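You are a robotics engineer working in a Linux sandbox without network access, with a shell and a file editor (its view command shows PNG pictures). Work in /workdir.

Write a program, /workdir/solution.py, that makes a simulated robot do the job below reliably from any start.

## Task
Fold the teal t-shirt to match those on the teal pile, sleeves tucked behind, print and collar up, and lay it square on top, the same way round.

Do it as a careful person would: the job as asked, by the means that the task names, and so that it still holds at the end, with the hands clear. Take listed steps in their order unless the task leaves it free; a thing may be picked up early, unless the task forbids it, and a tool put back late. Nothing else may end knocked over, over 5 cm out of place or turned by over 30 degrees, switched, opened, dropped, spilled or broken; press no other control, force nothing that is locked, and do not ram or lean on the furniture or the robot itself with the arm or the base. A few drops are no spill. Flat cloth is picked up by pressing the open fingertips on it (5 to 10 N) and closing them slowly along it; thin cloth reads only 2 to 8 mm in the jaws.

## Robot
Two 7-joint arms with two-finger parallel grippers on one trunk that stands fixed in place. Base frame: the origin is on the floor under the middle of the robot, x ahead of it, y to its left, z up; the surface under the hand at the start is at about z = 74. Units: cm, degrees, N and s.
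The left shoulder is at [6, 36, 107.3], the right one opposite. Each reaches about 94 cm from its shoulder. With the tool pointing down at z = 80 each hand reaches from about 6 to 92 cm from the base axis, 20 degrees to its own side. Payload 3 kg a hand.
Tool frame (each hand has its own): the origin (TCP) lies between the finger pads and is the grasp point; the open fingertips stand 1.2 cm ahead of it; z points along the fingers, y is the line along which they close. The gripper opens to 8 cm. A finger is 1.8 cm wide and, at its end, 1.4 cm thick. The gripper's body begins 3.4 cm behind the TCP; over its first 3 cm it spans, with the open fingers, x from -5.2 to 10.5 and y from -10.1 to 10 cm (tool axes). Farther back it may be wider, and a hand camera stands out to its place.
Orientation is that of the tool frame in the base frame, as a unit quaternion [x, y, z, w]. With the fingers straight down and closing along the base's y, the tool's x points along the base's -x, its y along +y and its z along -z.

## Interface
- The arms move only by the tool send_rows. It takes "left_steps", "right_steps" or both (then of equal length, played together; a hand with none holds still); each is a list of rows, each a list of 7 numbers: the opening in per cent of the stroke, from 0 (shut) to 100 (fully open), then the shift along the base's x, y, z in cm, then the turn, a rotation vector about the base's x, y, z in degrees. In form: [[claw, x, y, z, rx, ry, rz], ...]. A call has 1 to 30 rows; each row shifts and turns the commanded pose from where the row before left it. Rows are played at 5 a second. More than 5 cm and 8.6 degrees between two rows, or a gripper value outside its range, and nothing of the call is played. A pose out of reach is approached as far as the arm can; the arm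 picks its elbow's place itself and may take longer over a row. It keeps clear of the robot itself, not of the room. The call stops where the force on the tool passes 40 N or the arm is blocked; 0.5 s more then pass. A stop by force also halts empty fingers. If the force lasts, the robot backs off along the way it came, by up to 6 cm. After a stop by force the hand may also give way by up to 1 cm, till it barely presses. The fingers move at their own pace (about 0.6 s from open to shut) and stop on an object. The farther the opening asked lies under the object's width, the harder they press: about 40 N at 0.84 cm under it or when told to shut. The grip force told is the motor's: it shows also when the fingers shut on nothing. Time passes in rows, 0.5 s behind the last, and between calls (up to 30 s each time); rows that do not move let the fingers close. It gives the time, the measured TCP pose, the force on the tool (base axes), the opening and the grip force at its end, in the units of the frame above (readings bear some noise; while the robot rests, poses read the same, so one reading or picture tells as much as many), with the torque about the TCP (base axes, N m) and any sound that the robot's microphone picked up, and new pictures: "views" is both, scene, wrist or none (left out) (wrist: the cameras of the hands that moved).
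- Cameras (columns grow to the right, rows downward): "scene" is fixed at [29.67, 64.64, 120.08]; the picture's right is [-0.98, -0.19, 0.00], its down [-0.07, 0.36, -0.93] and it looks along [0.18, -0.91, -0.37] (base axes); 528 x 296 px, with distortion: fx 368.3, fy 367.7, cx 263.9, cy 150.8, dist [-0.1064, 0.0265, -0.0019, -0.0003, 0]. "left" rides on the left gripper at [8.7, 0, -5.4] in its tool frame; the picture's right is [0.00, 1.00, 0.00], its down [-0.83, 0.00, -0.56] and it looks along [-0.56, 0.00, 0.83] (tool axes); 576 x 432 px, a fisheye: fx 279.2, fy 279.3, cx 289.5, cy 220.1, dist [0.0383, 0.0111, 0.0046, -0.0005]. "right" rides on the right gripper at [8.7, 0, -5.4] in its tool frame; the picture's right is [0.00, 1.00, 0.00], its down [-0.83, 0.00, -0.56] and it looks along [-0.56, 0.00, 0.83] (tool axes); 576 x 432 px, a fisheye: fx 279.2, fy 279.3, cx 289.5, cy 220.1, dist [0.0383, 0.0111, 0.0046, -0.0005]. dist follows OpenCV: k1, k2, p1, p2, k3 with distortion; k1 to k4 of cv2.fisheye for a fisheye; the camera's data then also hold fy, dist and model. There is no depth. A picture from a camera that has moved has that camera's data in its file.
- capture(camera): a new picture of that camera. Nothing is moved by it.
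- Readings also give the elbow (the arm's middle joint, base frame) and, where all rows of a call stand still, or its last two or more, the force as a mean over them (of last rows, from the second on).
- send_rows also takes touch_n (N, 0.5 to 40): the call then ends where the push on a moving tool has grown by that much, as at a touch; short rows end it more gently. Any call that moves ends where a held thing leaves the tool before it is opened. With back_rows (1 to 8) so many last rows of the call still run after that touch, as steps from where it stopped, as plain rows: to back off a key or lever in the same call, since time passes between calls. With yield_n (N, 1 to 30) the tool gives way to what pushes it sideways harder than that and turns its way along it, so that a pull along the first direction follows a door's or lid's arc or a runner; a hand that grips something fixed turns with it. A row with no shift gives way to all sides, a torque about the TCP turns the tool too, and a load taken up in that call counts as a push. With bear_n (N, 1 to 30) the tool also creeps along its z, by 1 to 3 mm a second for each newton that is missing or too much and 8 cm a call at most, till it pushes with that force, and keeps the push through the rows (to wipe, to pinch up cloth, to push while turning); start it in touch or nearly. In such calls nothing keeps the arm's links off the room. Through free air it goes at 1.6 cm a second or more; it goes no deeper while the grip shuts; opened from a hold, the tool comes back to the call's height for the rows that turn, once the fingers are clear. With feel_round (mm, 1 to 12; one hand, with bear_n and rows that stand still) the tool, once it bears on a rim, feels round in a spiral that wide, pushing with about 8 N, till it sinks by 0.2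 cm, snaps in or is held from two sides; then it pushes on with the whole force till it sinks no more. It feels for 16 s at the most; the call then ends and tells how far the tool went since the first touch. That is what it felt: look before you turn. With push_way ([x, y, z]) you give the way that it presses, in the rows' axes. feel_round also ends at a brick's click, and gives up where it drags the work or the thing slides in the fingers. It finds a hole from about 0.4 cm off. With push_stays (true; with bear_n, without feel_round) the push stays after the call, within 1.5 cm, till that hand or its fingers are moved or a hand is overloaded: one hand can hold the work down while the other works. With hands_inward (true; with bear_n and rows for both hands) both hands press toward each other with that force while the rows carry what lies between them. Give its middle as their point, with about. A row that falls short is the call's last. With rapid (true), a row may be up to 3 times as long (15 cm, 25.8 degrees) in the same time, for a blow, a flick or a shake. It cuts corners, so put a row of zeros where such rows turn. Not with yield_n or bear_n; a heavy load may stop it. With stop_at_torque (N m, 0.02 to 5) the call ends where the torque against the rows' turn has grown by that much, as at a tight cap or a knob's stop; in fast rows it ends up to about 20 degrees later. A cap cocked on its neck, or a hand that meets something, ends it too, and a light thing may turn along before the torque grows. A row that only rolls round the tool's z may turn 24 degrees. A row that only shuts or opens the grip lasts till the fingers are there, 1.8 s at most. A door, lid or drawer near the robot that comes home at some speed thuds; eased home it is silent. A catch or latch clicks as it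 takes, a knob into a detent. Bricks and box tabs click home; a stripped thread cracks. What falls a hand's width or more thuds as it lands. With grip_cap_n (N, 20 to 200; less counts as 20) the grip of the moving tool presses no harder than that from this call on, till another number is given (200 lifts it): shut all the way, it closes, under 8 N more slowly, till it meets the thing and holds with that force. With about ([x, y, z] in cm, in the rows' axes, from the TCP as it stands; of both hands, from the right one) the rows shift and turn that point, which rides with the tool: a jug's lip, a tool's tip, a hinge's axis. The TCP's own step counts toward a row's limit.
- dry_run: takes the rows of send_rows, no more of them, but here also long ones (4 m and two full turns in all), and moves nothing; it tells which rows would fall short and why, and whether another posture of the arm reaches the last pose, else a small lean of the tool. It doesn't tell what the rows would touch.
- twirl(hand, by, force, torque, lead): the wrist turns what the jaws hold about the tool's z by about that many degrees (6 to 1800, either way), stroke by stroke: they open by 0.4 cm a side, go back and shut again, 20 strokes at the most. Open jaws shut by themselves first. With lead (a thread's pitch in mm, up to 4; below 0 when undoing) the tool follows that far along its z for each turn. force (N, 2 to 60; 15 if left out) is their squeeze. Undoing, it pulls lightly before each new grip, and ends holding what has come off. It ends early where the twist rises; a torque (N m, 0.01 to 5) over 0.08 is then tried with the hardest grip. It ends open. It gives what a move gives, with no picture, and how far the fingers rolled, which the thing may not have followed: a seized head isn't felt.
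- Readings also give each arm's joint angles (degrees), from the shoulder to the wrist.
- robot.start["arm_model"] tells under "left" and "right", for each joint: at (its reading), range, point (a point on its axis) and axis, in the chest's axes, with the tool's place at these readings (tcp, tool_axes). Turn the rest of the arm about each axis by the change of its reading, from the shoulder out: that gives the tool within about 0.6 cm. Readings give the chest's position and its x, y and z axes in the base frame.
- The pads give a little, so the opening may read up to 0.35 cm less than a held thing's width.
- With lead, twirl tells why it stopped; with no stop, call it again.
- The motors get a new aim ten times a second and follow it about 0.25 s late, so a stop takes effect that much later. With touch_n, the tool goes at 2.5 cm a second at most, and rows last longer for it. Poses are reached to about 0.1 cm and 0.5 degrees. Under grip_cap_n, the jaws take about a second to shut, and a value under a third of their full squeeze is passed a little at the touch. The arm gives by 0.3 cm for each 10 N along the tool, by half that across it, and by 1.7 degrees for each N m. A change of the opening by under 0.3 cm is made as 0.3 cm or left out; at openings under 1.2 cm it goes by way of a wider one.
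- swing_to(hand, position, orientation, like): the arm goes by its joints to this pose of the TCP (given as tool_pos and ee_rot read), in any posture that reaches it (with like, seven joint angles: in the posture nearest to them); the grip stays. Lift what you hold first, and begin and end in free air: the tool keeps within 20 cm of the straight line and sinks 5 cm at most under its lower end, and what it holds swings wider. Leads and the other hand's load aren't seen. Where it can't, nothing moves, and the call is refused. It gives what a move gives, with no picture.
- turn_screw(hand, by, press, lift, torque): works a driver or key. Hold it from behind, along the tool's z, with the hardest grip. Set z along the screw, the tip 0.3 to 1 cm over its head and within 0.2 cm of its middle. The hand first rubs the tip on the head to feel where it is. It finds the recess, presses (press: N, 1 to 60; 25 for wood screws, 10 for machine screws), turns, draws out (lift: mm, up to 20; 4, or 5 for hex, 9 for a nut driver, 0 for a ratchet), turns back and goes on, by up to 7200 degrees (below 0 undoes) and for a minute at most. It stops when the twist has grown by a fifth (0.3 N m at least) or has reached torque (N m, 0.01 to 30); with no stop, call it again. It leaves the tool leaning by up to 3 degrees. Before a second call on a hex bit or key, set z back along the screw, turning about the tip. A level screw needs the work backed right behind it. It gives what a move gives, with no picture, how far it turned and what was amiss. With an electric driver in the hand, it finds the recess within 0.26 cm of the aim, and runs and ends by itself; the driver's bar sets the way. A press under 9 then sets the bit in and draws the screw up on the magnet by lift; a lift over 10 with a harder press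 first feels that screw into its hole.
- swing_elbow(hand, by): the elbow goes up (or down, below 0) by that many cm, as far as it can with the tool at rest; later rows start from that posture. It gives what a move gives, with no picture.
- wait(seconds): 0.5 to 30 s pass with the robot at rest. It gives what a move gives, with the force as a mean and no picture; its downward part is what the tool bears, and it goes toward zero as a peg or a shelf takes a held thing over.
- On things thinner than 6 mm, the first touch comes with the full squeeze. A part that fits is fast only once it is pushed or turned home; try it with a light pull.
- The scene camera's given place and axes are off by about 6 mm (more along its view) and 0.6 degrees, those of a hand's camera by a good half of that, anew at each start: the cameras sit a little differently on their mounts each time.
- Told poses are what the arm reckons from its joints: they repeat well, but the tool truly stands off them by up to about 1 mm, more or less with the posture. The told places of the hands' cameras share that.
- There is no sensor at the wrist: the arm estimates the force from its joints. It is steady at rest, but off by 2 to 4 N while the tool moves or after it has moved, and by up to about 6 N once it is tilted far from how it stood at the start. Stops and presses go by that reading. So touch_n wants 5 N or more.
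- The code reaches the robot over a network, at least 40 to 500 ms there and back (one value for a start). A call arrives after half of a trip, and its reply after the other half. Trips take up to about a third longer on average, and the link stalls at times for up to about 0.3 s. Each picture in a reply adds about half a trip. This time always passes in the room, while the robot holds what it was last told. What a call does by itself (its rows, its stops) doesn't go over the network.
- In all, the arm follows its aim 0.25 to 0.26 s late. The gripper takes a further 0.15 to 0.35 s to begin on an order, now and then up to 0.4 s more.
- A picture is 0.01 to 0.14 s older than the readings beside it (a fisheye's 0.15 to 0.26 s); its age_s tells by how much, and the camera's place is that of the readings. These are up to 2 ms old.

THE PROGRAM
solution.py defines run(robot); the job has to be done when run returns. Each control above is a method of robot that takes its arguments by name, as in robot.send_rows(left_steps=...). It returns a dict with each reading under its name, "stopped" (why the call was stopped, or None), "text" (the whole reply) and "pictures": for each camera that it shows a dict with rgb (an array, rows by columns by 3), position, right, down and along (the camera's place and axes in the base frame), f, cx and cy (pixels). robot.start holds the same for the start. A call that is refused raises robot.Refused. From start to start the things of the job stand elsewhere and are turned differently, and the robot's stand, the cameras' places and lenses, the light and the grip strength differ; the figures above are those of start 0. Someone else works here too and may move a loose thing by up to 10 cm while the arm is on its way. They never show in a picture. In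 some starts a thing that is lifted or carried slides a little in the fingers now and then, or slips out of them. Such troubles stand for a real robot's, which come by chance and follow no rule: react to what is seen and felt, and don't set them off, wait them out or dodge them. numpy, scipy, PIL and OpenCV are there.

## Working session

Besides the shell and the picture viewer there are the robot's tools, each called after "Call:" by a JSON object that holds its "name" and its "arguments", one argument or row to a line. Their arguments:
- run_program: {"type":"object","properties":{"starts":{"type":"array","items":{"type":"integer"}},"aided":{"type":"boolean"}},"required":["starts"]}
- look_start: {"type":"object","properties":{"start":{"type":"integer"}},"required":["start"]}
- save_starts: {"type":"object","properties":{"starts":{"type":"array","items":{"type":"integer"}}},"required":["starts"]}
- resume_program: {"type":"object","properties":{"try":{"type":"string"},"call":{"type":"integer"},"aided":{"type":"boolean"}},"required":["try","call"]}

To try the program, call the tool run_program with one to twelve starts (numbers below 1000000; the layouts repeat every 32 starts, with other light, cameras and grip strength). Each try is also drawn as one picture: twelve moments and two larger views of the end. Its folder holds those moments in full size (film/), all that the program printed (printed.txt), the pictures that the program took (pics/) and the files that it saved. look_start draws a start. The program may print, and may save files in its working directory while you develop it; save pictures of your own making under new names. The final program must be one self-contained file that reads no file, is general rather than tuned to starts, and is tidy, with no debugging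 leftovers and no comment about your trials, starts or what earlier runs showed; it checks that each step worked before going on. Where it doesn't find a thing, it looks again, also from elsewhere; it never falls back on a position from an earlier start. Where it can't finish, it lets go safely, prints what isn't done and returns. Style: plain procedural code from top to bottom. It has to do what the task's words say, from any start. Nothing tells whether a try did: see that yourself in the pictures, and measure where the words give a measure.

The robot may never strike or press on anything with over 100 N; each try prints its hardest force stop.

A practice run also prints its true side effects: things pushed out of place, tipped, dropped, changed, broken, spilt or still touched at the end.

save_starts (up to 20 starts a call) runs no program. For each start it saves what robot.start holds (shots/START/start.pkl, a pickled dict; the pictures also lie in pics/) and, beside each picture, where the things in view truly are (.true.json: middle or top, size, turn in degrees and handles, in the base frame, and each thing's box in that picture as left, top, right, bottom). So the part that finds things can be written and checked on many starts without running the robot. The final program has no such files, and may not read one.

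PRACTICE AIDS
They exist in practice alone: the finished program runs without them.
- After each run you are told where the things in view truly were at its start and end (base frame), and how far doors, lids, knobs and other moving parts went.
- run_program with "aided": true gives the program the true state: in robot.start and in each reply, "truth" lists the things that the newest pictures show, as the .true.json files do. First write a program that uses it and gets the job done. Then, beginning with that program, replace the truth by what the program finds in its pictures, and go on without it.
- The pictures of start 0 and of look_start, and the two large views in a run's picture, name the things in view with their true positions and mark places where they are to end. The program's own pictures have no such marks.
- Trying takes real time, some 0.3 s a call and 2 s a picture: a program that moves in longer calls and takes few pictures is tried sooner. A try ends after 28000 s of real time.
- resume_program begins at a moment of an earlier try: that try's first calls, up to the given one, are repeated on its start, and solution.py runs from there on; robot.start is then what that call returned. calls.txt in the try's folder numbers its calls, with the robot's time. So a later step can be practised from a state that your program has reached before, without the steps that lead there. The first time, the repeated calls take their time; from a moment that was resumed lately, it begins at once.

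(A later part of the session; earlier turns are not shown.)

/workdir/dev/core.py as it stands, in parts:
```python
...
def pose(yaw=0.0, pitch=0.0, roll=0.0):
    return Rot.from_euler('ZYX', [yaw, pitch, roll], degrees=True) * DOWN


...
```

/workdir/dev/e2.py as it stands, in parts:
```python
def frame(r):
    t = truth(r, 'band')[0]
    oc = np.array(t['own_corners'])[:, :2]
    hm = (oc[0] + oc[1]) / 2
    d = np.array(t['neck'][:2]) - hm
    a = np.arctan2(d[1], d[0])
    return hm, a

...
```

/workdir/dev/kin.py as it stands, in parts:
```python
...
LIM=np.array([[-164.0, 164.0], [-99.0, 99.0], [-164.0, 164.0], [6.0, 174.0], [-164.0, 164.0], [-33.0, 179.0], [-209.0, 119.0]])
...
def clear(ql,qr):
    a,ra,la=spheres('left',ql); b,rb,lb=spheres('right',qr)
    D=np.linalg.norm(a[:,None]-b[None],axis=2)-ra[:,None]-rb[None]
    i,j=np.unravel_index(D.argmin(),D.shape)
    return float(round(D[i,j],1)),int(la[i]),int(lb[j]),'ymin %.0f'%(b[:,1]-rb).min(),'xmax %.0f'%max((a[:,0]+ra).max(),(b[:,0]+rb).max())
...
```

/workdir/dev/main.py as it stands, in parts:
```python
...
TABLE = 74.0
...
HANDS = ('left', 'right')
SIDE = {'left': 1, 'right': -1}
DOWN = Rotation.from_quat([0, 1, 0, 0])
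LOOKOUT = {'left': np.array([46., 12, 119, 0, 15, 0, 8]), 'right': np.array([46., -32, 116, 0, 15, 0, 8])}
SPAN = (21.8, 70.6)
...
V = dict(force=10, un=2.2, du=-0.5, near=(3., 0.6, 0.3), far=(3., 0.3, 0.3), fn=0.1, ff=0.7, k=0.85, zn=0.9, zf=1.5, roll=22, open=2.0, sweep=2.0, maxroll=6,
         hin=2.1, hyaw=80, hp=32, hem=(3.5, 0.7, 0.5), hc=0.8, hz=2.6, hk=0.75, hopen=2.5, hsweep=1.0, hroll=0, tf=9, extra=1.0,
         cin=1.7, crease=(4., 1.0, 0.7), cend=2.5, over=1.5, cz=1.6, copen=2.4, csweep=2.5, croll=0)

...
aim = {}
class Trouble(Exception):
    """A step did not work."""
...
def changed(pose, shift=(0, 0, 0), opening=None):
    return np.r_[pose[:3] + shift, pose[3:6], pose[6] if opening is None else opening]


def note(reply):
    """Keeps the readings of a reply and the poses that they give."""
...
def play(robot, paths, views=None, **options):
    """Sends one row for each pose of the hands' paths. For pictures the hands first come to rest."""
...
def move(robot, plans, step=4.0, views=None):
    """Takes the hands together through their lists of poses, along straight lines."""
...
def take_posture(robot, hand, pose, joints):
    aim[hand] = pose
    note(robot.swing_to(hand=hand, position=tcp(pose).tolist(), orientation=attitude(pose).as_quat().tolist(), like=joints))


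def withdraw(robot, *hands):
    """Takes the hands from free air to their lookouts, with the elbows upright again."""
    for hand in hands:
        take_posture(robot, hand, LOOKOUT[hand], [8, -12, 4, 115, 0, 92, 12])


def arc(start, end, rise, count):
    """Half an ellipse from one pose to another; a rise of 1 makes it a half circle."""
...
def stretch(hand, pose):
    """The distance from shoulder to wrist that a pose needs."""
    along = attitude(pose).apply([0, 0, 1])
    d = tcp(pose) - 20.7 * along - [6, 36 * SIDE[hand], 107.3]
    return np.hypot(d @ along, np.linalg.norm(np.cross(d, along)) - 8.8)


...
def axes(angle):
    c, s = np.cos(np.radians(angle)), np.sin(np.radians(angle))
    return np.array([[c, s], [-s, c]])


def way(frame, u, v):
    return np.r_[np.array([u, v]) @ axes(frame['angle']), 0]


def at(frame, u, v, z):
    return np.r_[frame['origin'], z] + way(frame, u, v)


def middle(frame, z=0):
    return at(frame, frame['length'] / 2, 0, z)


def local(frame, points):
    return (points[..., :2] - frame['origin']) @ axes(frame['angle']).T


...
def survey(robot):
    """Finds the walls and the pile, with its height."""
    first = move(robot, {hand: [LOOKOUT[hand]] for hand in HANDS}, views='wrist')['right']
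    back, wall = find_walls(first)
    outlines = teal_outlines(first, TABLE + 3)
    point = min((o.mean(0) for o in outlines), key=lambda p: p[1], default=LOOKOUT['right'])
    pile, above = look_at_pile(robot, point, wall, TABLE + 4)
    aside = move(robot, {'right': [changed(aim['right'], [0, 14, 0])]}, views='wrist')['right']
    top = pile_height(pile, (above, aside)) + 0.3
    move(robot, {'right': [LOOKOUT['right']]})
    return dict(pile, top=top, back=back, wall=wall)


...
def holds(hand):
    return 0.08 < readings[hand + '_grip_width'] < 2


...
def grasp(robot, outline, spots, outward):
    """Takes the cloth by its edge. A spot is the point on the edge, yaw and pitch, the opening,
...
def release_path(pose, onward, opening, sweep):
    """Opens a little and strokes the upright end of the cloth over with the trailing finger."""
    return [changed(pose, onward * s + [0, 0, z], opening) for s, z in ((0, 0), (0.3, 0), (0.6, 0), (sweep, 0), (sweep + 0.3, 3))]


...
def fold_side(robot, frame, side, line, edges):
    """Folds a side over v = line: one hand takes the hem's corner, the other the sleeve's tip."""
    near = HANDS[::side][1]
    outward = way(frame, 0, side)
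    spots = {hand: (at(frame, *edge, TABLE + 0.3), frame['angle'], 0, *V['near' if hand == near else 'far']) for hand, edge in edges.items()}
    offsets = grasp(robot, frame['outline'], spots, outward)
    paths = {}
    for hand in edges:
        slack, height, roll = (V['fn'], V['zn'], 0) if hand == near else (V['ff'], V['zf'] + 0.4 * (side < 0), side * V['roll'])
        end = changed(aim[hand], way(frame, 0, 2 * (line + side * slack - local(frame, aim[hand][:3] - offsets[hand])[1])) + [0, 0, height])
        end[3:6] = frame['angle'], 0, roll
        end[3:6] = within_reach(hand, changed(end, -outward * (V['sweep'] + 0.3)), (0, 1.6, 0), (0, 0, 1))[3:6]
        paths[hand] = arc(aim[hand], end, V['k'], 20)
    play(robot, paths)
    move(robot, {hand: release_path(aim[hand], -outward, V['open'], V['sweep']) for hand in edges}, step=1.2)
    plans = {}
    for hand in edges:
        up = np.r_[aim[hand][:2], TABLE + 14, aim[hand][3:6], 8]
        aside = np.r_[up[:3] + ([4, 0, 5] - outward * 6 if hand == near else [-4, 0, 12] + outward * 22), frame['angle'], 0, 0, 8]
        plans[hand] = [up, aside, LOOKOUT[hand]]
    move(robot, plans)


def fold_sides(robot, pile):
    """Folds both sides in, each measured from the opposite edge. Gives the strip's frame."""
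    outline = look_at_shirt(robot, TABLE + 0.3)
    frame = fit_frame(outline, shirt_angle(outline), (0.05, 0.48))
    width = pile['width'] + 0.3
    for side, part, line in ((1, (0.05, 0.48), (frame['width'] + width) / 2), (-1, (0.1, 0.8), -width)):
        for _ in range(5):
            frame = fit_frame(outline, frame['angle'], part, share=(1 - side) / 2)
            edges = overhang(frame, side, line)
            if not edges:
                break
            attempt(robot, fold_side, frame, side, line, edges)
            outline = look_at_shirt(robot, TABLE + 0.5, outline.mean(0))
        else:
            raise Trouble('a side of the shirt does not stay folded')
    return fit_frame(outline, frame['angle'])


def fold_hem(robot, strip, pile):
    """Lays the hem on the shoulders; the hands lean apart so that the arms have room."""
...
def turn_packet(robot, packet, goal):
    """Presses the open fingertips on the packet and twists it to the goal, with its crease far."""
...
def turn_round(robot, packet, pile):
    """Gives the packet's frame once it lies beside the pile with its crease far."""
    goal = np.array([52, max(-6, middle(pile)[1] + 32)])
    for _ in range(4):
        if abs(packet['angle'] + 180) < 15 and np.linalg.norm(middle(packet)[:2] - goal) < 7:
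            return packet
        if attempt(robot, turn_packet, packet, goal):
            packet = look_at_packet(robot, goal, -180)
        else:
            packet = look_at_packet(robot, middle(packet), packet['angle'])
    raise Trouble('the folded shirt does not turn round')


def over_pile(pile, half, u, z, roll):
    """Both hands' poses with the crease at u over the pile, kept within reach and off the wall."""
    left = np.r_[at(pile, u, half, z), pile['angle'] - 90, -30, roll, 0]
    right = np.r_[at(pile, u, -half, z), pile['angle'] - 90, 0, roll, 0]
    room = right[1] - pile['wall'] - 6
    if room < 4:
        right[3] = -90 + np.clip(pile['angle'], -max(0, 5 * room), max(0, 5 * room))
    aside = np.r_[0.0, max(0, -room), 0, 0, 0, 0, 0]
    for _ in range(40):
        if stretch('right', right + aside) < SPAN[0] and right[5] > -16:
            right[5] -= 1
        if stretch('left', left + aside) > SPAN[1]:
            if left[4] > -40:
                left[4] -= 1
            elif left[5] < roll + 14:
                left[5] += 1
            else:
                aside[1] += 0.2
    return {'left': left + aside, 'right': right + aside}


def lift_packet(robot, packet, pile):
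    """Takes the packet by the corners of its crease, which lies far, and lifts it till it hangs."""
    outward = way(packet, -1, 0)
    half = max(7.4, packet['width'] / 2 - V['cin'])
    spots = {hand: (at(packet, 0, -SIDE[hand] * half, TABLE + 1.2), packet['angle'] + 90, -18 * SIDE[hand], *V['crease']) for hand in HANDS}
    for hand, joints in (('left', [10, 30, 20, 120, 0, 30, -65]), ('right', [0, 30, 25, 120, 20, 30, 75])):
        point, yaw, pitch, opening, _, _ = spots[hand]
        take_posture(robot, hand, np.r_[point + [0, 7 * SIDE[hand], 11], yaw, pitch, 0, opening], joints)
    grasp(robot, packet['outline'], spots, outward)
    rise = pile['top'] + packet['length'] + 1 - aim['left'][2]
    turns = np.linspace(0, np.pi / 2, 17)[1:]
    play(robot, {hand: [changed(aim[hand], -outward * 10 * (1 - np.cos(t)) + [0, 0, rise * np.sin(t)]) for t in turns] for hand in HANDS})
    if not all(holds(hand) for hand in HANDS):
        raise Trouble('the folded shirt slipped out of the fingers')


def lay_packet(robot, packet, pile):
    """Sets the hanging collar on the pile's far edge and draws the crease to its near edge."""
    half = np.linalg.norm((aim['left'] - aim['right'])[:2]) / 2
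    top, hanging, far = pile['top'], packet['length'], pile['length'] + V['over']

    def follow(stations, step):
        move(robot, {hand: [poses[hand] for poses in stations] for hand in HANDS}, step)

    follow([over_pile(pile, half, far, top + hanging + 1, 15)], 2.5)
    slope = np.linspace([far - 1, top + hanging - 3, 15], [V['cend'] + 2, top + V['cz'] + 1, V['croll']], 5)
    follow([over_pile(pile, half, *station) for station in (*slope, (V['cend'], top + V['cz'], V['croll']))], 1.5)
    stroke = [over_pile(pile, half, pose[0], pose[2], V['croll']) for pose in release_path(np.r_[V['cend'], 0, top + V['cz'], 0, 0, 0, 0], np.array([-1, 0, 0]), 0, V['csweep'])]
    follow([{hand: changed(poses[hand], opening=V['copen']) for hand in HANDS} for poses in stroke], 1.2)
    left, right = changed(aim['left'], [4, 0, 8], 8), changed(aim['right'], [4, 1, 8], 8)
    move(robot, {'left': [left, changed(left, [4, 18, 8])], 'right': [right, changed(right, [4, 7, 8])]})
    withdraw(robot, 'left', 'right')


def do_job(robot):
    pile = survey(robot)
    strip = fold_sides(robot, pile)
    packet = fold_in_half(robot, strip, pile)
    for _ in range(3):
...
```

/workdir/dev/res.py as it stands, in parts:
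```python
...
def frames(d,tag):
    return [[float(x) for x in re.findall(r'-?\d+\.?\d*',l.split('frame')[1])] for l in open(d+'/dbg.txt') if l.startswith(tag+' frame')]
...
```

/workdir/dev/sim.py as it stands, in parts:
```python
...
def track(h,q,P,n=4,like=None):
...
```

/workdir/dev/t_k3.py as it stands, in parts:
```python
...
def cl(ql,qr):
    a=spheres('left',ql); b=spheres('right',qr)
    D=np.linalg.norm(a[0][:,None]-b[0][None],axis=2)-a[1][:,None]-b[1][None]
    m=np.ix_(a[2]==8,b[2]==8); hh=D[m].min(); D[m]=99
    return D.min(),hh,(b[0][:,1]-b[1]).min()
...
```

View /workdir/pics/m.png

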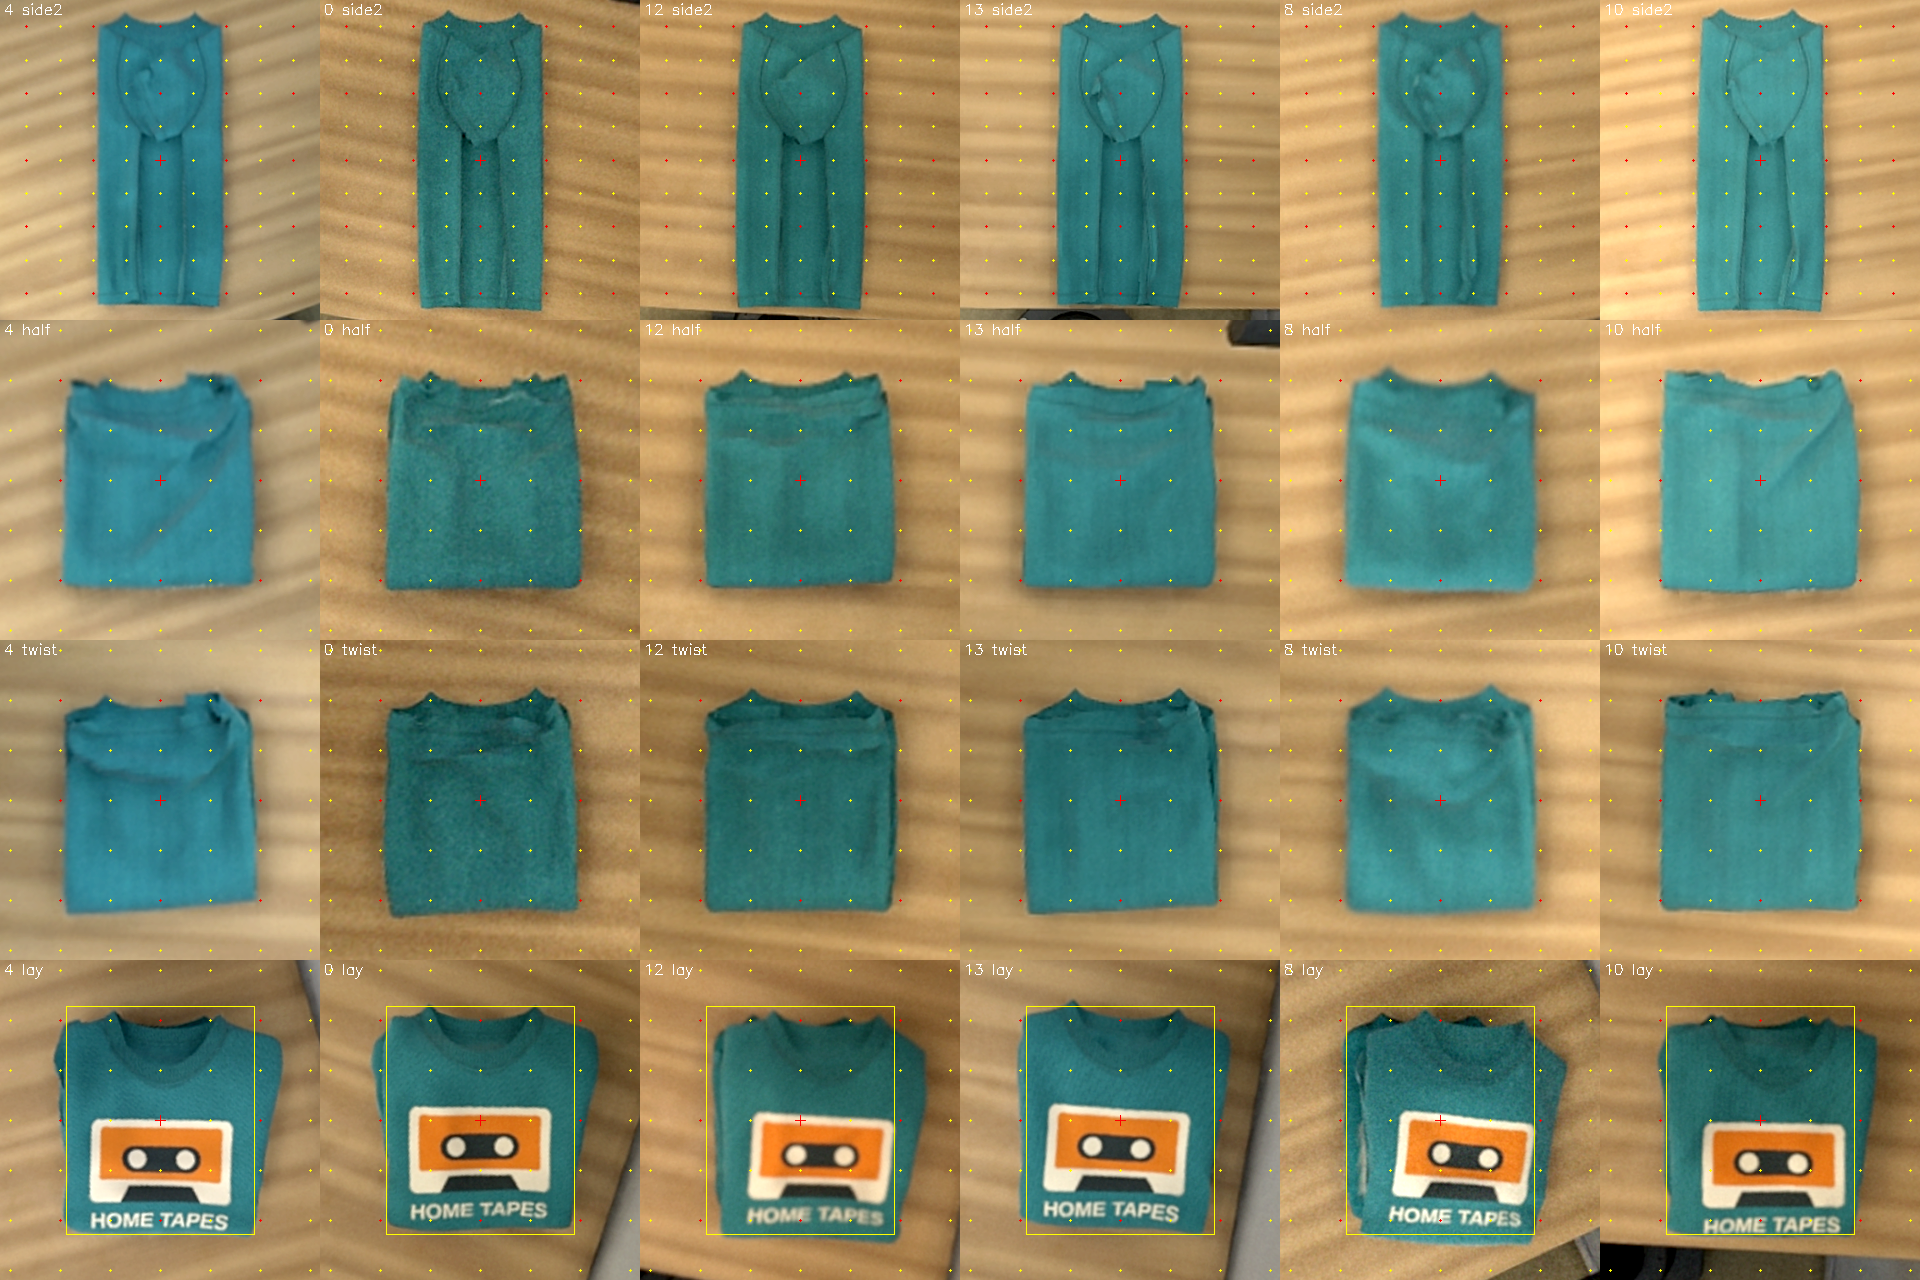

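View /workdir/runs/013_start8/film.png

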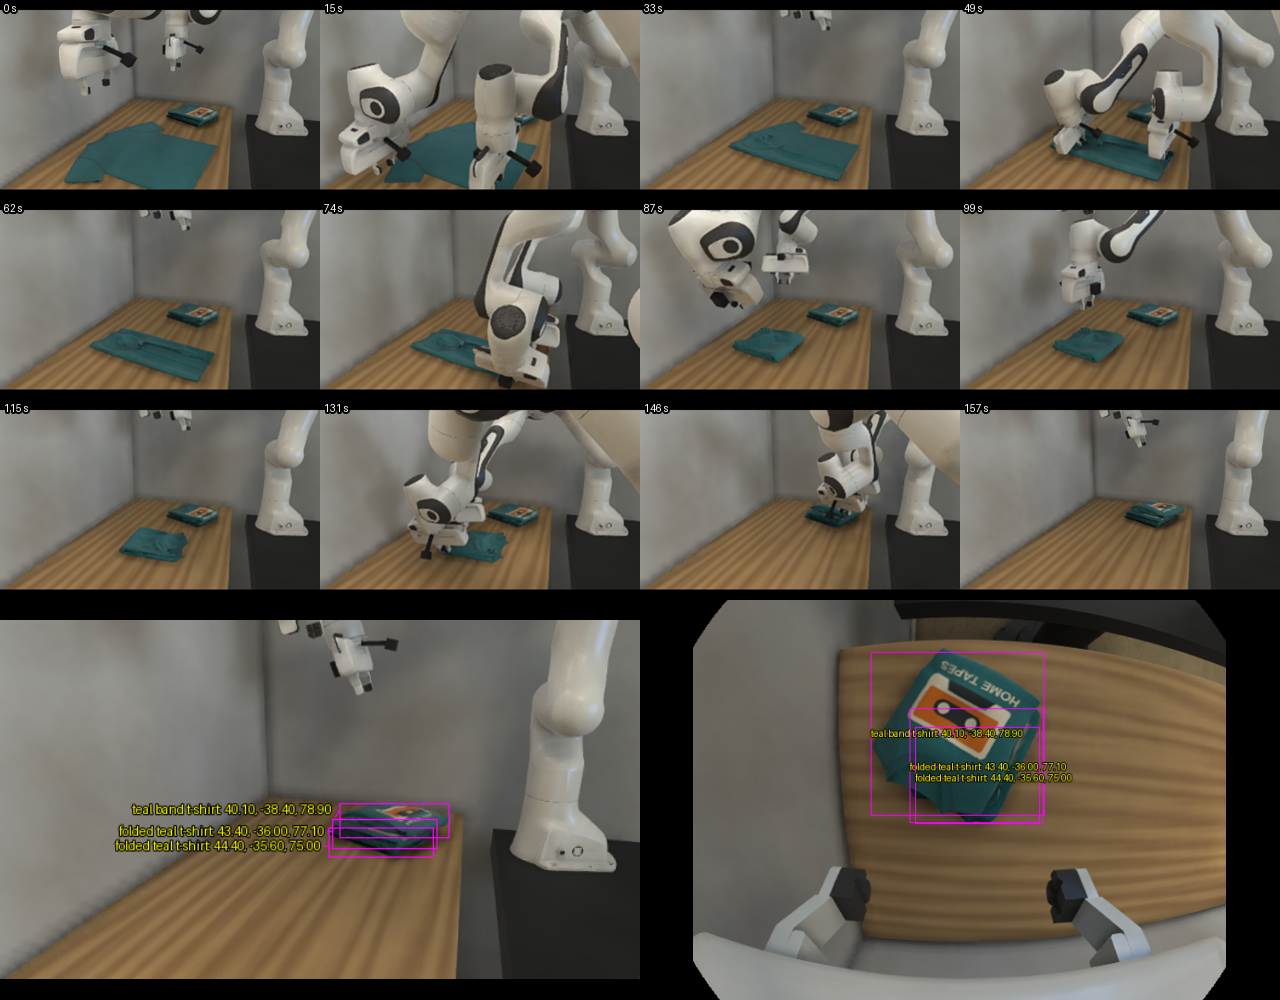

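```bash
cd /workdir/dev; cp main.py main_v1.py; python3 - <<'E'
s=open('main.py').read()
def rep(a,b):
    global s
    assert s.count(a)==1,(s.count(a),a)
    s=s.replace(a,b)
def body(name,new):
    global s
    i=s.index('def %s('%name); j=s.find('\n\n\n',i)
    s=s[:i]+new.strip('\n')+(s[j:] if j>0 else '\n')
rep("cin=1.7, crease=(4., 1.0, 0.7), cend=2.5, over=1.5, cz=1.6, copen=2.4, csweep=2.5, croll=0)",
    "nroll=16, gx=61, lp=-18, rp=6, cin=1.9, corner=(4.5, 0.9, 0.8), cend=0.3, over=1.0, cz=1.9, copen=2.6, csweep=2.8, croll=0)")
rep("(V['fn'], V['zn'], 0) if","(V['fn'], V['zn'], side * V['nroll']) if")
rep('''        up = np.r_[aim[hand][:2], TABLE + 14, aim[hand][3:6], 8]
        aside = np.r_[up[:3] + ([4, 0, 5] - outward * 6 if hand == near else [-4, 0, 12] + outward * 22), frame['angle'], 0, 0, 8]
''','''        up = changed(aim[hand], [0, 0, 3] - outward * 12 if hand == near else [0, 0, 10], 8)
        aside = np.r_[up[:3] + ([4, 0, 10] - outward * 4 if hand == near else [-4, 0, 12] + outward * 22), frame['angle'], 0, 0, 8]
''')
rep("(above, aside)) + 0.3","(above, aside)) + 0.7")
rep("np.array([52, max(-6","np.array([V['gx'], max(-6")
body('over_pile','''
def over_pile(pile, half, u, z, roll):
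    """Both hands' poses at u over the pile, kept within reach and off the wall, and the
    distance to the left by which they have to miss for that."""
    left = np.r_[at(pile, u, half, z), pile['angle'] - 90, V['lp'], roll, 0]
    right = np.r_[at(pile, u, -half, z), pile['angle'] - 90, V['rp'], roll, 0]
    room = right[1] - pile['wall'] - 6
    right[4] = np.clip(3 * (room - 3), 0, right[4])
    left[4] -= V['rp'] - right[4]
    if room < 4:
        right[3] = -90 + np.clip(pile['angle'], -max(0, 5 * room), max(0, 5 * room))
    aside = np.r_[0.0, max(0, -room), 0, 0, 0, 0, 0]
    for _ in range(90):
        if stretch('right', right + aside) < SPAN[0] and right[5] > -25:
            right[5] -= 1
        if stretch('left', left + aside) > SPAN[1]:
            if left[4] > -40:
                left[4] -= 1
            elif left[5] < 25:
                left[5] += 1
            else:
                aside[1] += 0.2
    return {'left': left + aside, 'right': right + aside, 'miss': aside[1]}
''')
body('lift_packet','''
def shoulder_line(packet, half):
    """How far the packet reaches from its crease at that distance from its middle."""
    p = local(packet, packet['outline'])
    return np.mean([p[abs(p[:, 1] - v) < 0.4, 0].max() for v in (-half, half)])


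def lift_packet(robot, packet, pile):
    """Takes shoulders and hem together at both corners and lifts the packet till it hangs."""
    outward = way(packet, 1, 0)
    half = max(7.3, packet['width'] / 2 - V['cin'])
    end = shoulder_line(packet, half)
    pitches = {'left': V['lp'], 'right': V['rp']}
    spots = {hand: (at(packet, end, -SIDE[hand] * half, TABLE + 0.9), packet['angle'] + 90, pitches[hand], *V['corner']) for hand in HANDS}
    for hand, joints in (('left', [10, 30, 20, 120, 0, 30, -65]), ('right', [0, 30, 25, 120, 20, 30, 75])):
        point, yaw, pitch, opening, _, _ = spots[hand]
        take_posture(robot, hand, np.r_[point + [0, 7 * SIDE[hand], 11], yaw, pitch, 0, opening], joints)
    grasp(robot, packet['outline'], spots, outward)
    packet['hanging'] = end + V['corner'][1] - V['corner'][0]
    rise = pile['top'] + packet['hanging'] + 4 - aim['left'][2]
    turns = np.linspace(0, np.pi / 2, 17)[1:]
    play(robot, {hand: [changed(aim[hand], -outward * 8 * (1 - np.cos(t)) + [0, 0, rise * np.sin(t)]) for t in turns] for hand in HANDS}, views=V.get('views'))
    if not all(holds(hand) for hand in HANDS):
        raise Trouble('the folded shirt slipped out of the fingers')
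''')
body('lay_packet','''
def lay_packet(robot, packet, pile):
    """Sets the hanging crease on the pile's near edge and draws the collar to its far edge."""
    half = np.linalg.norm((aim['left'] - aim['right'])[:2]) / 2
    top, hanging = pile['top'], packet['hanging']
    start = (pile['length'] - packet['length']) / 2
    end = np.r_[start + hanging + V['cend'], 0, top + V['cz'], 0, 0, 0, 0]
    ahead = np.array([1, 0, 0])

    def follow(stations, step, opening=0, views=None):
        poses = [over_pile(pile, half, *station) for station in stations]
        move(robot, {hand: [changed(both[hand], opening=opening) for both in poses] for hand in HANDS}, step, views)

    follow([(start - V['over'], top + hanging + 4, -10)], 2.0, views=V.get('views'))
    slope = np.linspace([start, top + hanging, -10], [end[0] - 2, end[2] + 1.5, V['croll']], 5)
    follow([*slope, (end[0], end[2], V['croll'])], 1.3)
    stroke = [(pose[0], pose[2], V['croll']) for pose in release_path(end, ahead, 0, V['csweep'])]
    follow(stroke, 1.2, V['copen'])
    left, right = changed(aim['left'], [-3, 2, 8], 8), changed(aim['right'], [-3, 1, 8], 8)
    move(robot, {'left': [left, changed(left, [-3, 18, 8])], 'right': [right, changed(right, [-3, 7, 8])]})
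    withdraw(robot, 'left', 'right')
''')
open('main.py','w').write(s)
E
cat > fake.py <<'E'
import sys,json,glob
from sim import *
import main as M
from t_k3 import cl
class Fake:
    class Refused(Exception): pass
    def __init__(s):
        s.q={h:track(h,[8,-12,4,115,0,92,12],M.LOOKOUT[h],30)[0] for h in M.HANDS}; s.rec={}; s.tag='x'
    def rd(s):
        d={}
        for h in M.HANDS:
            T=frames(h,s.q[h])[7]; d[h+'_tool_pos']=T[:3,3]; d[h+'_ee_rot']=Rot.from_matrix(T[:3,:3]).as_quat(); d[h+'_grip_width']=0.5
        a,hh,y=cl(s.q['left'],s.q['right']); m=[(np.minimum(s.q[h]-LIM[:,0],LIM[:,1]-s.q[h])+[0,0,0,15,0,0,0]) for h in M.HANDS]
        s.rec.setdefault(s.tag,[]).append([a,hh,y-s.wall,m[0].min(),m[1].min(),m[0].argmin()+1,m[1].argmin()+1,min(abs(s.q[h][5]) for h in M.HANDS),max(s.err,0)]); s.err=0
        d['pictures']={'left':0,'right':0}; return d
    err=0
    def send_rows(s,**k):
        n=len(k.get('left_steps') or k['right_steps']); cur={}
        for h in M.HANDS:
            T=frames(h,s.q[h])[7]; cur[h]=[T[:3,3],Rot.from_matrix(T[:3,:3])]
        for i in range(n):
            for h in M.HANDS:
                if h+'_steps' not in k: continue
                r=np.array(k[h+'_steps'][i]); assert np.linalg.norm(r[1:4])<5 and np.linalg.norm(r[4:])<8.6,(s.tag,r)
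                c=cur[h]; c[0]=c[0]+r[1:4]; c[1]=Rot.from_rotvec(r[4:],degrees=True)*c[1]
                P=np.r_[c[0]+c[1].apply([0,0,1.2]),(c[1]*M.DOWN.inv()).as_euler('ZYX',degrees=True),0]
                s.q[h],e=track(h,s.q[h],P,6); s.err=max(s.err,e)
            if i%2: s.rd()
        return s.rd()
    def swing_to(s,hand,position,orientation,like):
        R=Rot.from_quat(orientation); P=np.r_[position+R.apply([0,0,1.2]),(R*M.DOWN.inv()).as_euler('ZYX',degrees=True),0]
        s.q[hand],s.err=track(hand,like,P,40,np.array(like,float)); return s.rd()
def poly(f,pts):
    e=np.linspace(0,1,120)[:,None]; c=[M.at(f,*p,0)[:2] for p in pts]
    f['outline']=np.vstack([p+(q-p)*e for p,q in zip(c,c[1:]+c[:1])]).astype('f4'); return f
def rect(o,a,L,W): return poly(dict(origin=np.array(o,float),angle=a,length=L,width=W),((0,W/2),(L,W/2),(L,-W/2),(0,-W/2)))
M.offset_seen=lambda *a:np.zeros(3)
LAY={0:((29.4,-1.6),8.3,(47.7,-47.4,18,-64)),1:((34.4,7),-6.5,(50.7,-40.5,25,-59.3)),4:((37.1,18),-17.4,(51.9,-34.7,-16,-54.2)),5:((33.5,-2.5),14.4,(40.5,-34.1,-2,-59.3)),
8:((31.5,5.5),-10,(42.8,-37,-24,-59)),10:((31.2,11.5),-12.3,(38.8,-37,4,-59.2)),12:((25.6,4.5),1.7,(43.9,-39.9,11,-59.3)),13:((29.9,.9),-.7,(52,-49.9,10,-64.3)),
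9:((27.7,-1.6),-1,(39.2,-33.1,7,-59.3)),6:((25.7,6.3),-1.7,(52.2,-35.4,6,-54.2)),2:((32,5.4),-8.8,(44,-42.3,-7,-59.3)),3:((31.4,.7),14.6,(43.5,-38.2,-13,-59.3))}
def go(k,stages):
    o,a,(px,py,pa,wall)=LAY[k]; r=Fake(); r.wall=wall; M.aim.clear(); M.note(r.rd())
    pile=rect(np.array([px,py])-10.7*M.axes(pa)[0],pa,21.5,18); pile.update(top=78.2,back=89 if k in(4,13) else 84,wall=wall)
    f=dict(origin=np.array(o),angle=a,length=44)
    try:
        for side in (1,-1):
            r.tag='side%d'%side; far,near=M.HANDS[::side]
            if 's' in stages: M.fold_side(r,poly(f,((0,0),(1,1),(1,0))),side,side*9.2,{near:(2.2,side*16.4),far:(34,side*25)})
        r.tag='half'
        if 'h' in stages: M.fold_hem(r,rect(o,a,43.5,18.3),pile)
        goal=np.array([M.V['gx'],max(-6,py+32)]); r.tag='twist'
        if 't' in stages: M.turn_packet(r,rect(M.at(f,21,0,0)[:2],a,21.7,18.5),goal)
        if 'l' in stages:
            p=rect(goal+[10,0],-180,21.7,18.6); M.shoulder_line=lambda *a:20.
            r.tag='look'; M.move(r,{'right':[np.r_[px+6,max(py,wall+13),108,0,22,0,8]]}); r.tag='lift'; M.lift_packet(r,p,pile); r.tag='lay'; M.lay_packet(r,p,pile)
    except M.Trouble as e: print(e)
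    out='%2d'%k
    for t,v in r.rec.items():
        if t in('x','look'): continue
        v=np.array(v); i,j=v[:,3].argmin(),v[:,4].argmin()
        out+=' |%s a%.1f@%d%% h%.1f w%.0f L%d:%.0f R%d:%.0f s%.0f%s'%(t,v[:,0].min(),100*v[:,0].argmin()/len(v),v[:,1].min(),v[:,2].min(),v[i,5],v[i,3],v[j,6],v[j,4],v[:,7].min(),' ERR%.1f'%v[:,8].max() if v[:,8].max()>.2 else '')
    if 'l' in stages: out+=' miss %.1f'%M.over_pile(pile,7.3,16.7,80,0)['miss']
    return out
if __name__=='__main__':
    from multiprocessing import Pool
    for v in sys.argv[2:] or ['{}']:
        M.V.update(eval(v)); print(v)
        print('\n'.join(Pool(2).starmap(go,[(k,sys.argv[1]) for k in LAY])))
E
timeout 200 python3 fake.py s "dict(nroll=0)" "dict(nroll=16)"; timeout 200 python3 fake.py tl "dict(rp=6)" "dict(rp=14)"
```

```text
dict(nroll=0)
 0 |side1 a5.6@74% h13.6 w15 L2:43 R4:27 s16 |side-1 a3.7@73% h10.7 w15 L4:26 R2:39 s16
 1 |side1 a2.8@77% h11.1 w10 L2:38 R7:38 s22 |side-1 a-2.0@73% h13.4 w10 L4:28 R2:30 s13
 4 |side1 a2.0@11% h9.4 w5 L2:45 R2:27 s30 |side-1 a4.3@71% h15.1 w5 L4:28 R2:31 s7
 5 |side1 a4.8@74% h14.6 w10 L2:37 R4:34 s17 |side-1 a0.7@71% h9.5 w10 L4:31 R2:31 s17
 8 |side1 a3.5@77% h10.4 w10 L2:41 R7:32 s19 |side-1 a4.2@73% h14.1 w10 L4:26 R2:33 s12
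10 |side1 a3.3@10% h9.9 w10 L2:48 R7:29 s22 |side-1 a2.7@73% h14.3 w10 L4:21 R2:32 s8
12 |side1 a6.7@12% h12.4 w10 L2:52 R4:28 s17 |side-1 a4.8@73% h12.0 w10 L4:16 R2:39 s10
13 |side1 a4.0@72% h12.0 w15 L2:40 R4:28 s16 |side-1 a4.1@73% h12.5 w15 L4:26 R2:38 s15
 9 |side1 a4.4@74% h12.0 w10 L2:40 R4:22 s14 |side-1 a6.0@73% h12.8 w10 L4:27 R2:46 s16
 6 |side1 a6.0@12% h11.9 w5 L2:52 R4:30 s18 |side-1 a5.1@73% h12.7 w5 L4:15 R2:38 s8
 2 |side1 a3.4@77% h10.6 w10 L2:40 R7:34 s19 |side-1 a3.2@73% h13.9 w10 L4:27 R2:32 s13
 3 |side1 a6.3@74% h14.5 w10 L2:46 R4:35 s17 |side-1 a0.2@71% h9.4 w10 L4:24 R2:31 s15
dict(nroll=16)
 0 |side1 a5.8@74% h13.6 w-1 L2:43 R4:24 s0 |side-1 a6.0@73% h10.7 w2 L4:21 R2:31 s1
 1 |side1 a2.2@72% h11.1 w-5 L2:38 R4:34 s1 |side-1 a3.6@73% h13.4 w-4 L4:25 R2:24 s0
 4 |side1 a2.0@11% h9.4 w5 L2:45 R7:26 s6 |side-1 a7.2@71% h15.1 w5 L4:29 R2:30 s2
 5 |side1 a5.5@74% h14.6 w-3 L2:37 R4:31 s2 |side-1 a2.1@71% h9.5 w-0 L4:24 R2:26 s1
 8 |side1 a2.9@72% h10.4 w-7 L2:41 R4:28 s1 |side-1 a9.0@73% h14.1 w-7 L4:23 R2:24 s0
10 |side1 a3.3@10% h9.9 w10 L2:48 R7:27 s1 |side-1 a6.3@73% h14.3 w10 L4:20 R2:31 s1
12 |side1 a6.4@73% h12.4 w-8 L2:52 R4:24 s1 |side-1 a9.0@73% h12.0 w-7 L4:15 R2:27 s0
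13 |side1 a4.2@72% h12.0 w-1 L2:40 R4:24 s0 |side-1 a7.9@73% h12.5 w-0 L4:21 R2:29 s0
 9 |side1 a4.6@74% h12.0 w-8 L2:40 R4:20 s1 |side-1 a9.5@73% h12.8 w-6 L4:22 R2:32 s1
 6 |side1 a6.0@12% h11.9 w-13 L2:52 R4:26 s0 |side-1 a9.5@73% h12.7 w-12 L4:14 R2:26 s0
 2 |side1 a2.8@72% h10.6 w-6 L2:40 R4:29 s0 |side-1 a8.0@73% h13.9 w-6 L4:23 R2:24 s0
 3 |side1 a6.4@74% h14.5 w-4 L2:46 R4:31 s2 |side-1 a1.8@71% h9.4 w-1 L4:19 R2:26 s0
dict(rp=6)
 0 |twist a16.6@10% h25.7 w15 L4:73 R2:54 s35 |lift a4.9@92% h3.6 w6 L6:32 R7:-3 s0 |lay a2.3@55% h3.5 w1 L2:26 R7:11 s19 miss 0.0
 1 |twist a16.1@10% h28.5 w10 L4:73 R2:47 s35 |lift a4.9@92% h3.6 w9 L6:32 R7:-3 s0 |lay a2.5@48% h3.4 w3 L2:37 R7:12 s31 miss 0.0
 4 |twist a13.1@10% h28.3 w5 L4:73 R2:39 s37 |lift a4.8@92% h3.6 w5 L6:31 R7:-8 s0 |lay a3.0@55% h3.5 w4 L2:23 R7:5 s23 miss 0.0
 5 |twist a14.9@10% h26.0 w10 L4:73 R2:48 s38 |lift a4.7@92% h3.6 w10 L6:31 R7:-9 s0 |lay a3.7@62% h3.6 w10 L2:47 R7:6 s18 miss 0.0
 8 |twist a18.3@10% h28.6 w10 L4:73 R2:54 s35 |lift a4.9@92% h3.6 w10 L6:32 R7:-5 s0 |lay a1.9@61% h3.3 w5 L2:23 R7:7 s16 miss 0.0
10 |twist a15.1@10% h26.6 w10 L4:73 R2:51 s35 |lift a4.9@92% h3.6 w10 L6:32 R7:-5 s0 |lay a2.9@62% h3.6 w7 L2:47 R7:10 s19 miss 0.0
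12 |twist a14.6@10% h24.0 w10 L4:73 R2:56 s34 |lift a4.9@92% h3.6 w9 L6:32 R7:-3 s0 |lay a2.7@62% h3.5 w5 L2:40 R7:12 s25 miss 0.0
13 |twist a18.1@10% h27.4 w15 L4:73 R2:55 s34 |lift a4.9@92% h3.6 w4 L6:32 R7:-3 s0 |lay a4.0@30% h3.6 w1 L2:21 R7:11 s1 miss 3.4
 9 |twist a15.8@93% h27.5 w10 L4:73 R2:53 s33 |lift a4.7@92% h3.6 w10 L6:31 R7:-10 s0 |lay a3.2@67% h3.6 w10 L4:52 R7:6 s19 miss 0.0
 6 |twist a14.7@10% h24.1 w5 L4:73 R2:55 s35 |lift a4.8@92% h3.6 w5 L6:31 R7:-7 s0 |lay a4.0@57% h3.6 w4 L2:33 R7:9 s29 miss 0.0
 2 |twist a17.9@10% h28.5 w10 L4:73 R2:53 s35 |lift a4.9@92% h3.6 w7 L6:32 R7:-3 s0 |lay a4.9@0% h3.6 w3 L2:25 R7:11 s19 miss 0.0
 3 |twist a12.8@10% h24.2 w10 L4:73 R2:47 s36 |lift a4.9@92% h3.6 w10 L6:32 R7:-3 s0 |lay a4.2@66% h3.5 w5 L2:28 R7:10 s19 miss 0.0
dict(rp=14)
 0 |twist a16.6@10% h25.7 w15 L4:73 R2:54 s35 |lift a4.2@52% h4.7 w6 L6:32 R7:18 s0 |lay a5.0@50% h4.6 w1 L2:26 R7:21 s20 miss 0.0
 1 |twist a16.1@10% h28.5 w10 L4:73 R2:47 s35 |lift a4.2@52% h4.7 w9 L6:32 R7:18 s0 |lay a5.3@48% h4.4 w3 L2:37 R7:21 s17 miss 0.0
 4 |twist a13.1@10% h28.3 w5 L4:73 R2:39 s37 |lift a3.7@52% h4.7 w5 L6:31 R7:13 s0 |lay a4.5@55% h4.6 w3 L2:23 R7:15 s23 miss 0.0
 5 |twist a14.9@10% h26.0 w10 L4:73 R2:48 s38 |lift a3.6@52% h4.7 w10 L6:31 R7:13 s0 |lay a5.7@0% h4.8 w7 L2:47 R7:16 s25 miss 0.0
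 8 |twist a18.3@10% h28.6 w10 L4:73 R2:54 s35 |lift a4.0@52% h4.7 w10 L6:32 R7:16 s0 |lay a4.7@66% h4.5 w3 L2:22 R7:12 s20 miss 0.0
10 |twist a15.1@10% h26.6 w10 L4:73 R2:51 s35 |lift a4.0@52% h4.7 w10 L6:32 R7:16 s0 |lay a3.5@32% h4.8 w4 L2:47 R4:20 s26 miss 0.0
12 |twist a14.6@10% h24.0 w10 L4:73 R2:56 s34 |lift a4.2@52% h4.7 w9 L6:32 R7:18 s0 |lay a5.8@56% h4.5 w3 L2:41 R7:22 s23 miss 0.0
13 |twist a18.1@10% h27.4 w15 L4:73 R2:55 s34 |lift a4.2@52% h4.7 w4 L6:32 R7:18 s0 |lay a5.6@43% h4.6 w1 L2:21 R7:21 s1 miss 3.4
 9 |twist a15.8@93% h27.5 w10 L4:73 R2:53 s33 |lift a3.5@52% h4.7 w10 L6:31 R7:11 s0 |lay a4.6@32% h4.8 w7 L4:52 R7:16 s21 miss 0.0
 6 |twist a14.7@10% h24.1 w5 L4:73 R2:55 s35 |lift a3.8@52% h4.7 w5 L6:31 R7:14 s0 |lay a5.8@0% h4.5 w3 L2:35 R7:19 s29 miss 0.0
 2 |twist a17.9@10% h28.5 w10 L4:73 R2:53 s35 |lift a4.2@52% h4.7 w7 L6:32 R7:18 s0 |lay a6.0@0% h4.5 w3 L2:26 R7:21 s19 miss 0.0
 3 |twist a12.8@10% h24.2 w10 L4:73 R2:47 s36 |lift a4.2@52% h4.7 w10 L6:32 R7:18 s0 |lay a5.9@0% h4.7 w3 L2:29 R4:20 s23 miss 0.0
```

```bash
cd /workdir/dev; python3 - <<'E'
s=open('main.py').read()
def rep(a,b):
    global s
    assert s.count(a)==1,(s.count(a),a)
    s=s.replace(a,b)
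rep("nroll=16, gx=61, lp=-18, rp=6","nroll=0, lag=6, gx=66, lp=-18, rp=15")
i=s.index("        paths[hand] = arc(aim[hand], end, V['k'], 20)"); j=s.index("def fold_sides")
s=s[:i]+'''        stroke = release_path(end, -outward, V['open'], V['sweep'])
        if hand == near:
            leave = np.linspace(stroke[-1], changed(stroke[-1], [4, 0, 3] - outward * 13), V['lag'] + 1)[1:]
            paths[hand] = [*arc(aim[hand], end, V['k'], 22 - V['lag']), *stroke, *leave]
        else:
            paths[hand] = arc(aim[hand], end, V['k'], 22) + stroke
    play(robot, paths)
    plans = {}
    for hand in edges:
        up = changed(aim[hand], [0, 0, 8], 8)
        aside = np.r_[up[:3] + ([4, 0, 10] if hand == near else [-4, 0, 12] + outward * 22), frame['angle'], 0, 0, 8]
        plans[hand] = [up, aside, LOOKOUT[hand]]
    move(robot, plans)


'''+s[j:]
i=s.index("    return [changed(pose, onward * s"); j=s.index("\n",i)
s=s[:i]+'''    stations = [(0, 0), (0.3, 0), (0.6, 0), (0.3 + sweep / 2, 0), (sweep, 0), (sweep + 0.1, 1), (sweep + 0.2, 2), (sweep + 0.3, 3)]
    return [changed(pose, onward * s + [0, 0, z], opening) for s, z in stations]'''+s[j:]
open('main.py','w').write(s)
E
timeout 300 python3 fake.py s "dict(lag=6)" "dict(lag=9)"; timeout 200 python3 fake.py htl "dict(gx=66)"
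```

```text
dict(lag=6)
 0 |side1 a2.8@73% h12.1 w15 L2:43 R4:32 s16 |side-1 a0.7@77% h10.7 w15 L4:30 R2:39 s17
 1 |side1 a-2.1@72% h11.1 w10 L2:38 R7:38 s23 |side-1 a-1.9@68% h11.4 w10 L4:33 R2:30 s13
 4 |side1 a-4.5@80% h9.4 w5 L2:45 R2:27 s31 |side-1 a5.2@65% h12.4 w5 L4:32 R2:31 s7
 5 |side1 a3.1@73% h12.6 w10 L2:37 R4:39 s17 |side-1 a-2.9@71% h9.5 w10 L4:35 R2:31 s19
 8 |side1 a-1.6@78% h10.4 w10 L2:41 R7:32 s20 |side-1 a3.1@72% h12.2 w10 L4:31 R2:33 s13
10 |side1 a-2.0@79% h9.9 w10 L2:48 R7:29 s24 |side-1 a2.7@70% h12.1 w10 L4:27 R2:32 s8
12 |side1 a2.4@79% h11.7 w10 L2:52 R4:32 s18 |side-1 a2.6@72% h11.5 w10 L4:20 R2:39 s10
13 |side1 a0.8@73% h11.6 w15 L2:40 R4:32 s18 |side-1 a1.7@72% h11.6 w15 L4:31 R2:38 s15
 9 |side1 a1.4@73% h11.6 w10 L2:40 R4:27 s15 |side-1 a2.6@73% h11.6 w10 L4:31 R2:46 s16
 6 |side1 a1.4@79% h11.5 w5 L2:52 R7:30 s19 |side-1 a3.3@72% h11.6 w5 L4:19 R2:38 s8
 2 |side1 a-1.6@78% h10.6 w10 L2:40 R7:34 s21 |side-1 a2.4@72% h12.0 w10 L4:32 R2:32 s13
 3 |side1 a3.3@73% h12.6 w10 L2:46 R4:39 s17 |side-1 a-2.6@68% h9.4 w10 L4:29 R2:31 s16
dict(lag=9)
 0 |side1 a3.0@71% h12.1 w15 L2:43 R4:32 s16 |side-1 a0.6@71% h10.7 w15 L4:30 R2:39 s16
 1 |side1 a-2.1@72% h11.1 w10 L2:38 R7:38 s23 |side-1 a-1.4@66% h11.4 w10 L4:33 R2:30 s13
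 4 |side1 a-4.5@80% h9.4 w5 L2:45 R2:27 s31 |side-1 a5.4@63% h12.4 w5 L4:32 R2:31 s7
 5 |side1 a3.2@71% h12.6 w10 L2:37 R4:39 s17 |side-1 a-2.7@68% h9.5 w10 L4:35 R2:31 s19
 8 |side1 a-1.6@78% h10.4 w10 L2:41 R7:32 s20 |side-1 a3.2@70% h12.2 w10 L4:31 R2:33 s12
10 |side1 a-2.0@79% h9.9 w10 L2:48 R7:29 s24 |side-1 a2.8@65% h12.1 w10 L4:27 R2:32 s7
12 |side1 a2.4@79% h11.7 w10 L2:52 R4:32 s18 |side-1 a2.9@70% h11.5 w10 L4:20 R2:39 s9
13 |side1 a0.8@73% h11.6 w15 L2:40 R4:32 s18 |side-1 a1.8@72% h11.6 w15 L4:31 R2:38 s15
 9 |side1 a1.5@73% h11.6 w10 L2:40 R4:27 s15 |side-1 a2.6@73% h11.6 w10 L4:31 R2:46 s16
 6 |side1 a1.4@79% h11.5 w5 L2:52 R7:30 s19 |side-1 a3.4@70% h11.6 w5 L4:19 R2:38 s8
 2 |side1 a-1.6@78% h10.6 w10 L2:40 R7:34 s21 |side-1 a2.5@70% h12.0 w10 L4:32 R2:32 s12
 3 |side1 a3.4@71% h12.6 w10 L2:46 R4:39 s17 |side-1 a-2.6@68% h9.4 w10 L4:29 R2:31 s15
dict(gx=66)
 0 |half a6.6@44% h0.6 w15 L4:28 R4:29 s20 |twist a16.6@10% h25.7 w15 L4:73 R2:50 s37 |lift a4.8@52% h4.9 w6 L6:38 R7:19 s4 |lay a4.8@41% h4.7 w1 L2:26 R7:22 s20 miss 0.0
 1 |half a6.9@47% h0.6 w10 L4:29 R5:36 s16 |twist a16.1@10% h28.5 w10 L4:73 R2:47 s40 |lift a4.8@52% h4.9 w9 L6:38 R7:19 s4 |lay a5.6@44% h4.6 w3 L2:37 R7:22 s16 miss 0.0
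 4 |half a8.9@31% h1.2 w5 L4:32 R2:40 s12 |twist a13.1@10% h28.7 w5 L4:73 R2:39 s42 |lift a4.5@52% h4.9 w5 L6:37 R7:15 s4 |lay a4.9@57% h4.8 w3 L2:22 R7:15 s23 miss 0.0
 5 |half a6.6@47% h1.0 w10 L4:32 R4:34 s19 |twist a14.9@10% h26.0 w10 L4:73 R2:47 s42 |lift a4.4@52% h4.9 w10 L6:36 R7:14 s3 |lay a6.1@0% h4.9 w6 L2:47 R7:17 s26 miss 0.0
 8 |half a6.8@46% h0.7 w10 L4:28 R4:34 s17 |twist a18.3@10% h28.6 w10 L4:73 R2:50 s37 |lift a4.7@52% h4.9 w10 L6:37 R7:17 s4 |lay a5.0@65% h4.6 w3 L2:22 R7:13 s20 miss 0.0
10 |half a7.4@46% h0.8 w10 L4:24 R5:37 s14 |twist a15.1@10% h26.6 w10 L4:73 R2:51 s39 |lift a4.7@52% h4.9 w10 L6:37 R7:17 s4 |lay a3.3@34% h4.9 w3 L2:47 R4:20 s26 miss 0.0
12 |half a6.7@46% h0.4 w10 L4:19 R5:28 s17 |twist a14.6@10% h24.0 w10 L4:73 R2:51 s36 |lift a4.8@52% h4.9 w9 L6:38 R7:19 s4 |lay a6.1@39% h4.6 w3 L2:41 R7:22 s21 miss 0.0
13 |half a6.6@44% h0.4 w15 L4:28 R4:30 s21 |twist a18.1@10% h27.4 w15 L4:73 R2:51 s36 |lift a4.8@52% h4.9 w4 L6:38 R7:19 s4 |lay a5.9@42% h4.8 w1 L2:21 R7:22 s1 miss 3.4
 9 |half a6.6@44% h0.4 w10 L4:28 R4:24 s20 |twist a15.7@93% h27.9 w10 L4:73 R2:47 s33 |lift a4.4@52% h4.9 w10 L6:36 R7:13 s3 |lay a4.4@34% h4.9 w7 L4:52 R7:17 s21 miss 0.0
 6 |half a6.8@44% h0.4 w5 L4:18 R5:27 s16 |twist a14.7@10% h24.1 w5 L4:73 R2:49 s36 |lift a4.6@52% h4.9 w5 L6:37 R7:16 s4 |lay a6.2@0% h4.6 w3 L2:35 R7:19 s27 miss 0.0
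 2 |half a6.8@46% h0.7 w10 L4:29 R4:35 s17 |twist a17.9@10% h28.5 w10 L4:73 R2:51 s38 |lift a4.8@52% h4.9 w7 L6:38 R7:19 s4 |lay a6.3@0% h4.7 w3 L2:26 R7:21 s19 miss 0.0
 3 |half a6.4@46% h1.0 w10 L4:27 R4:35 s21 |twist a12.8@10% h24.2 w10 L4:73 R2:47 s40 |lift a4.8@52% h4.9 w10 L6:38 R7:19 s4 |lay a6.3@0% h4.8 w3 L2:29 R4:21 s23 miss 0.0
```

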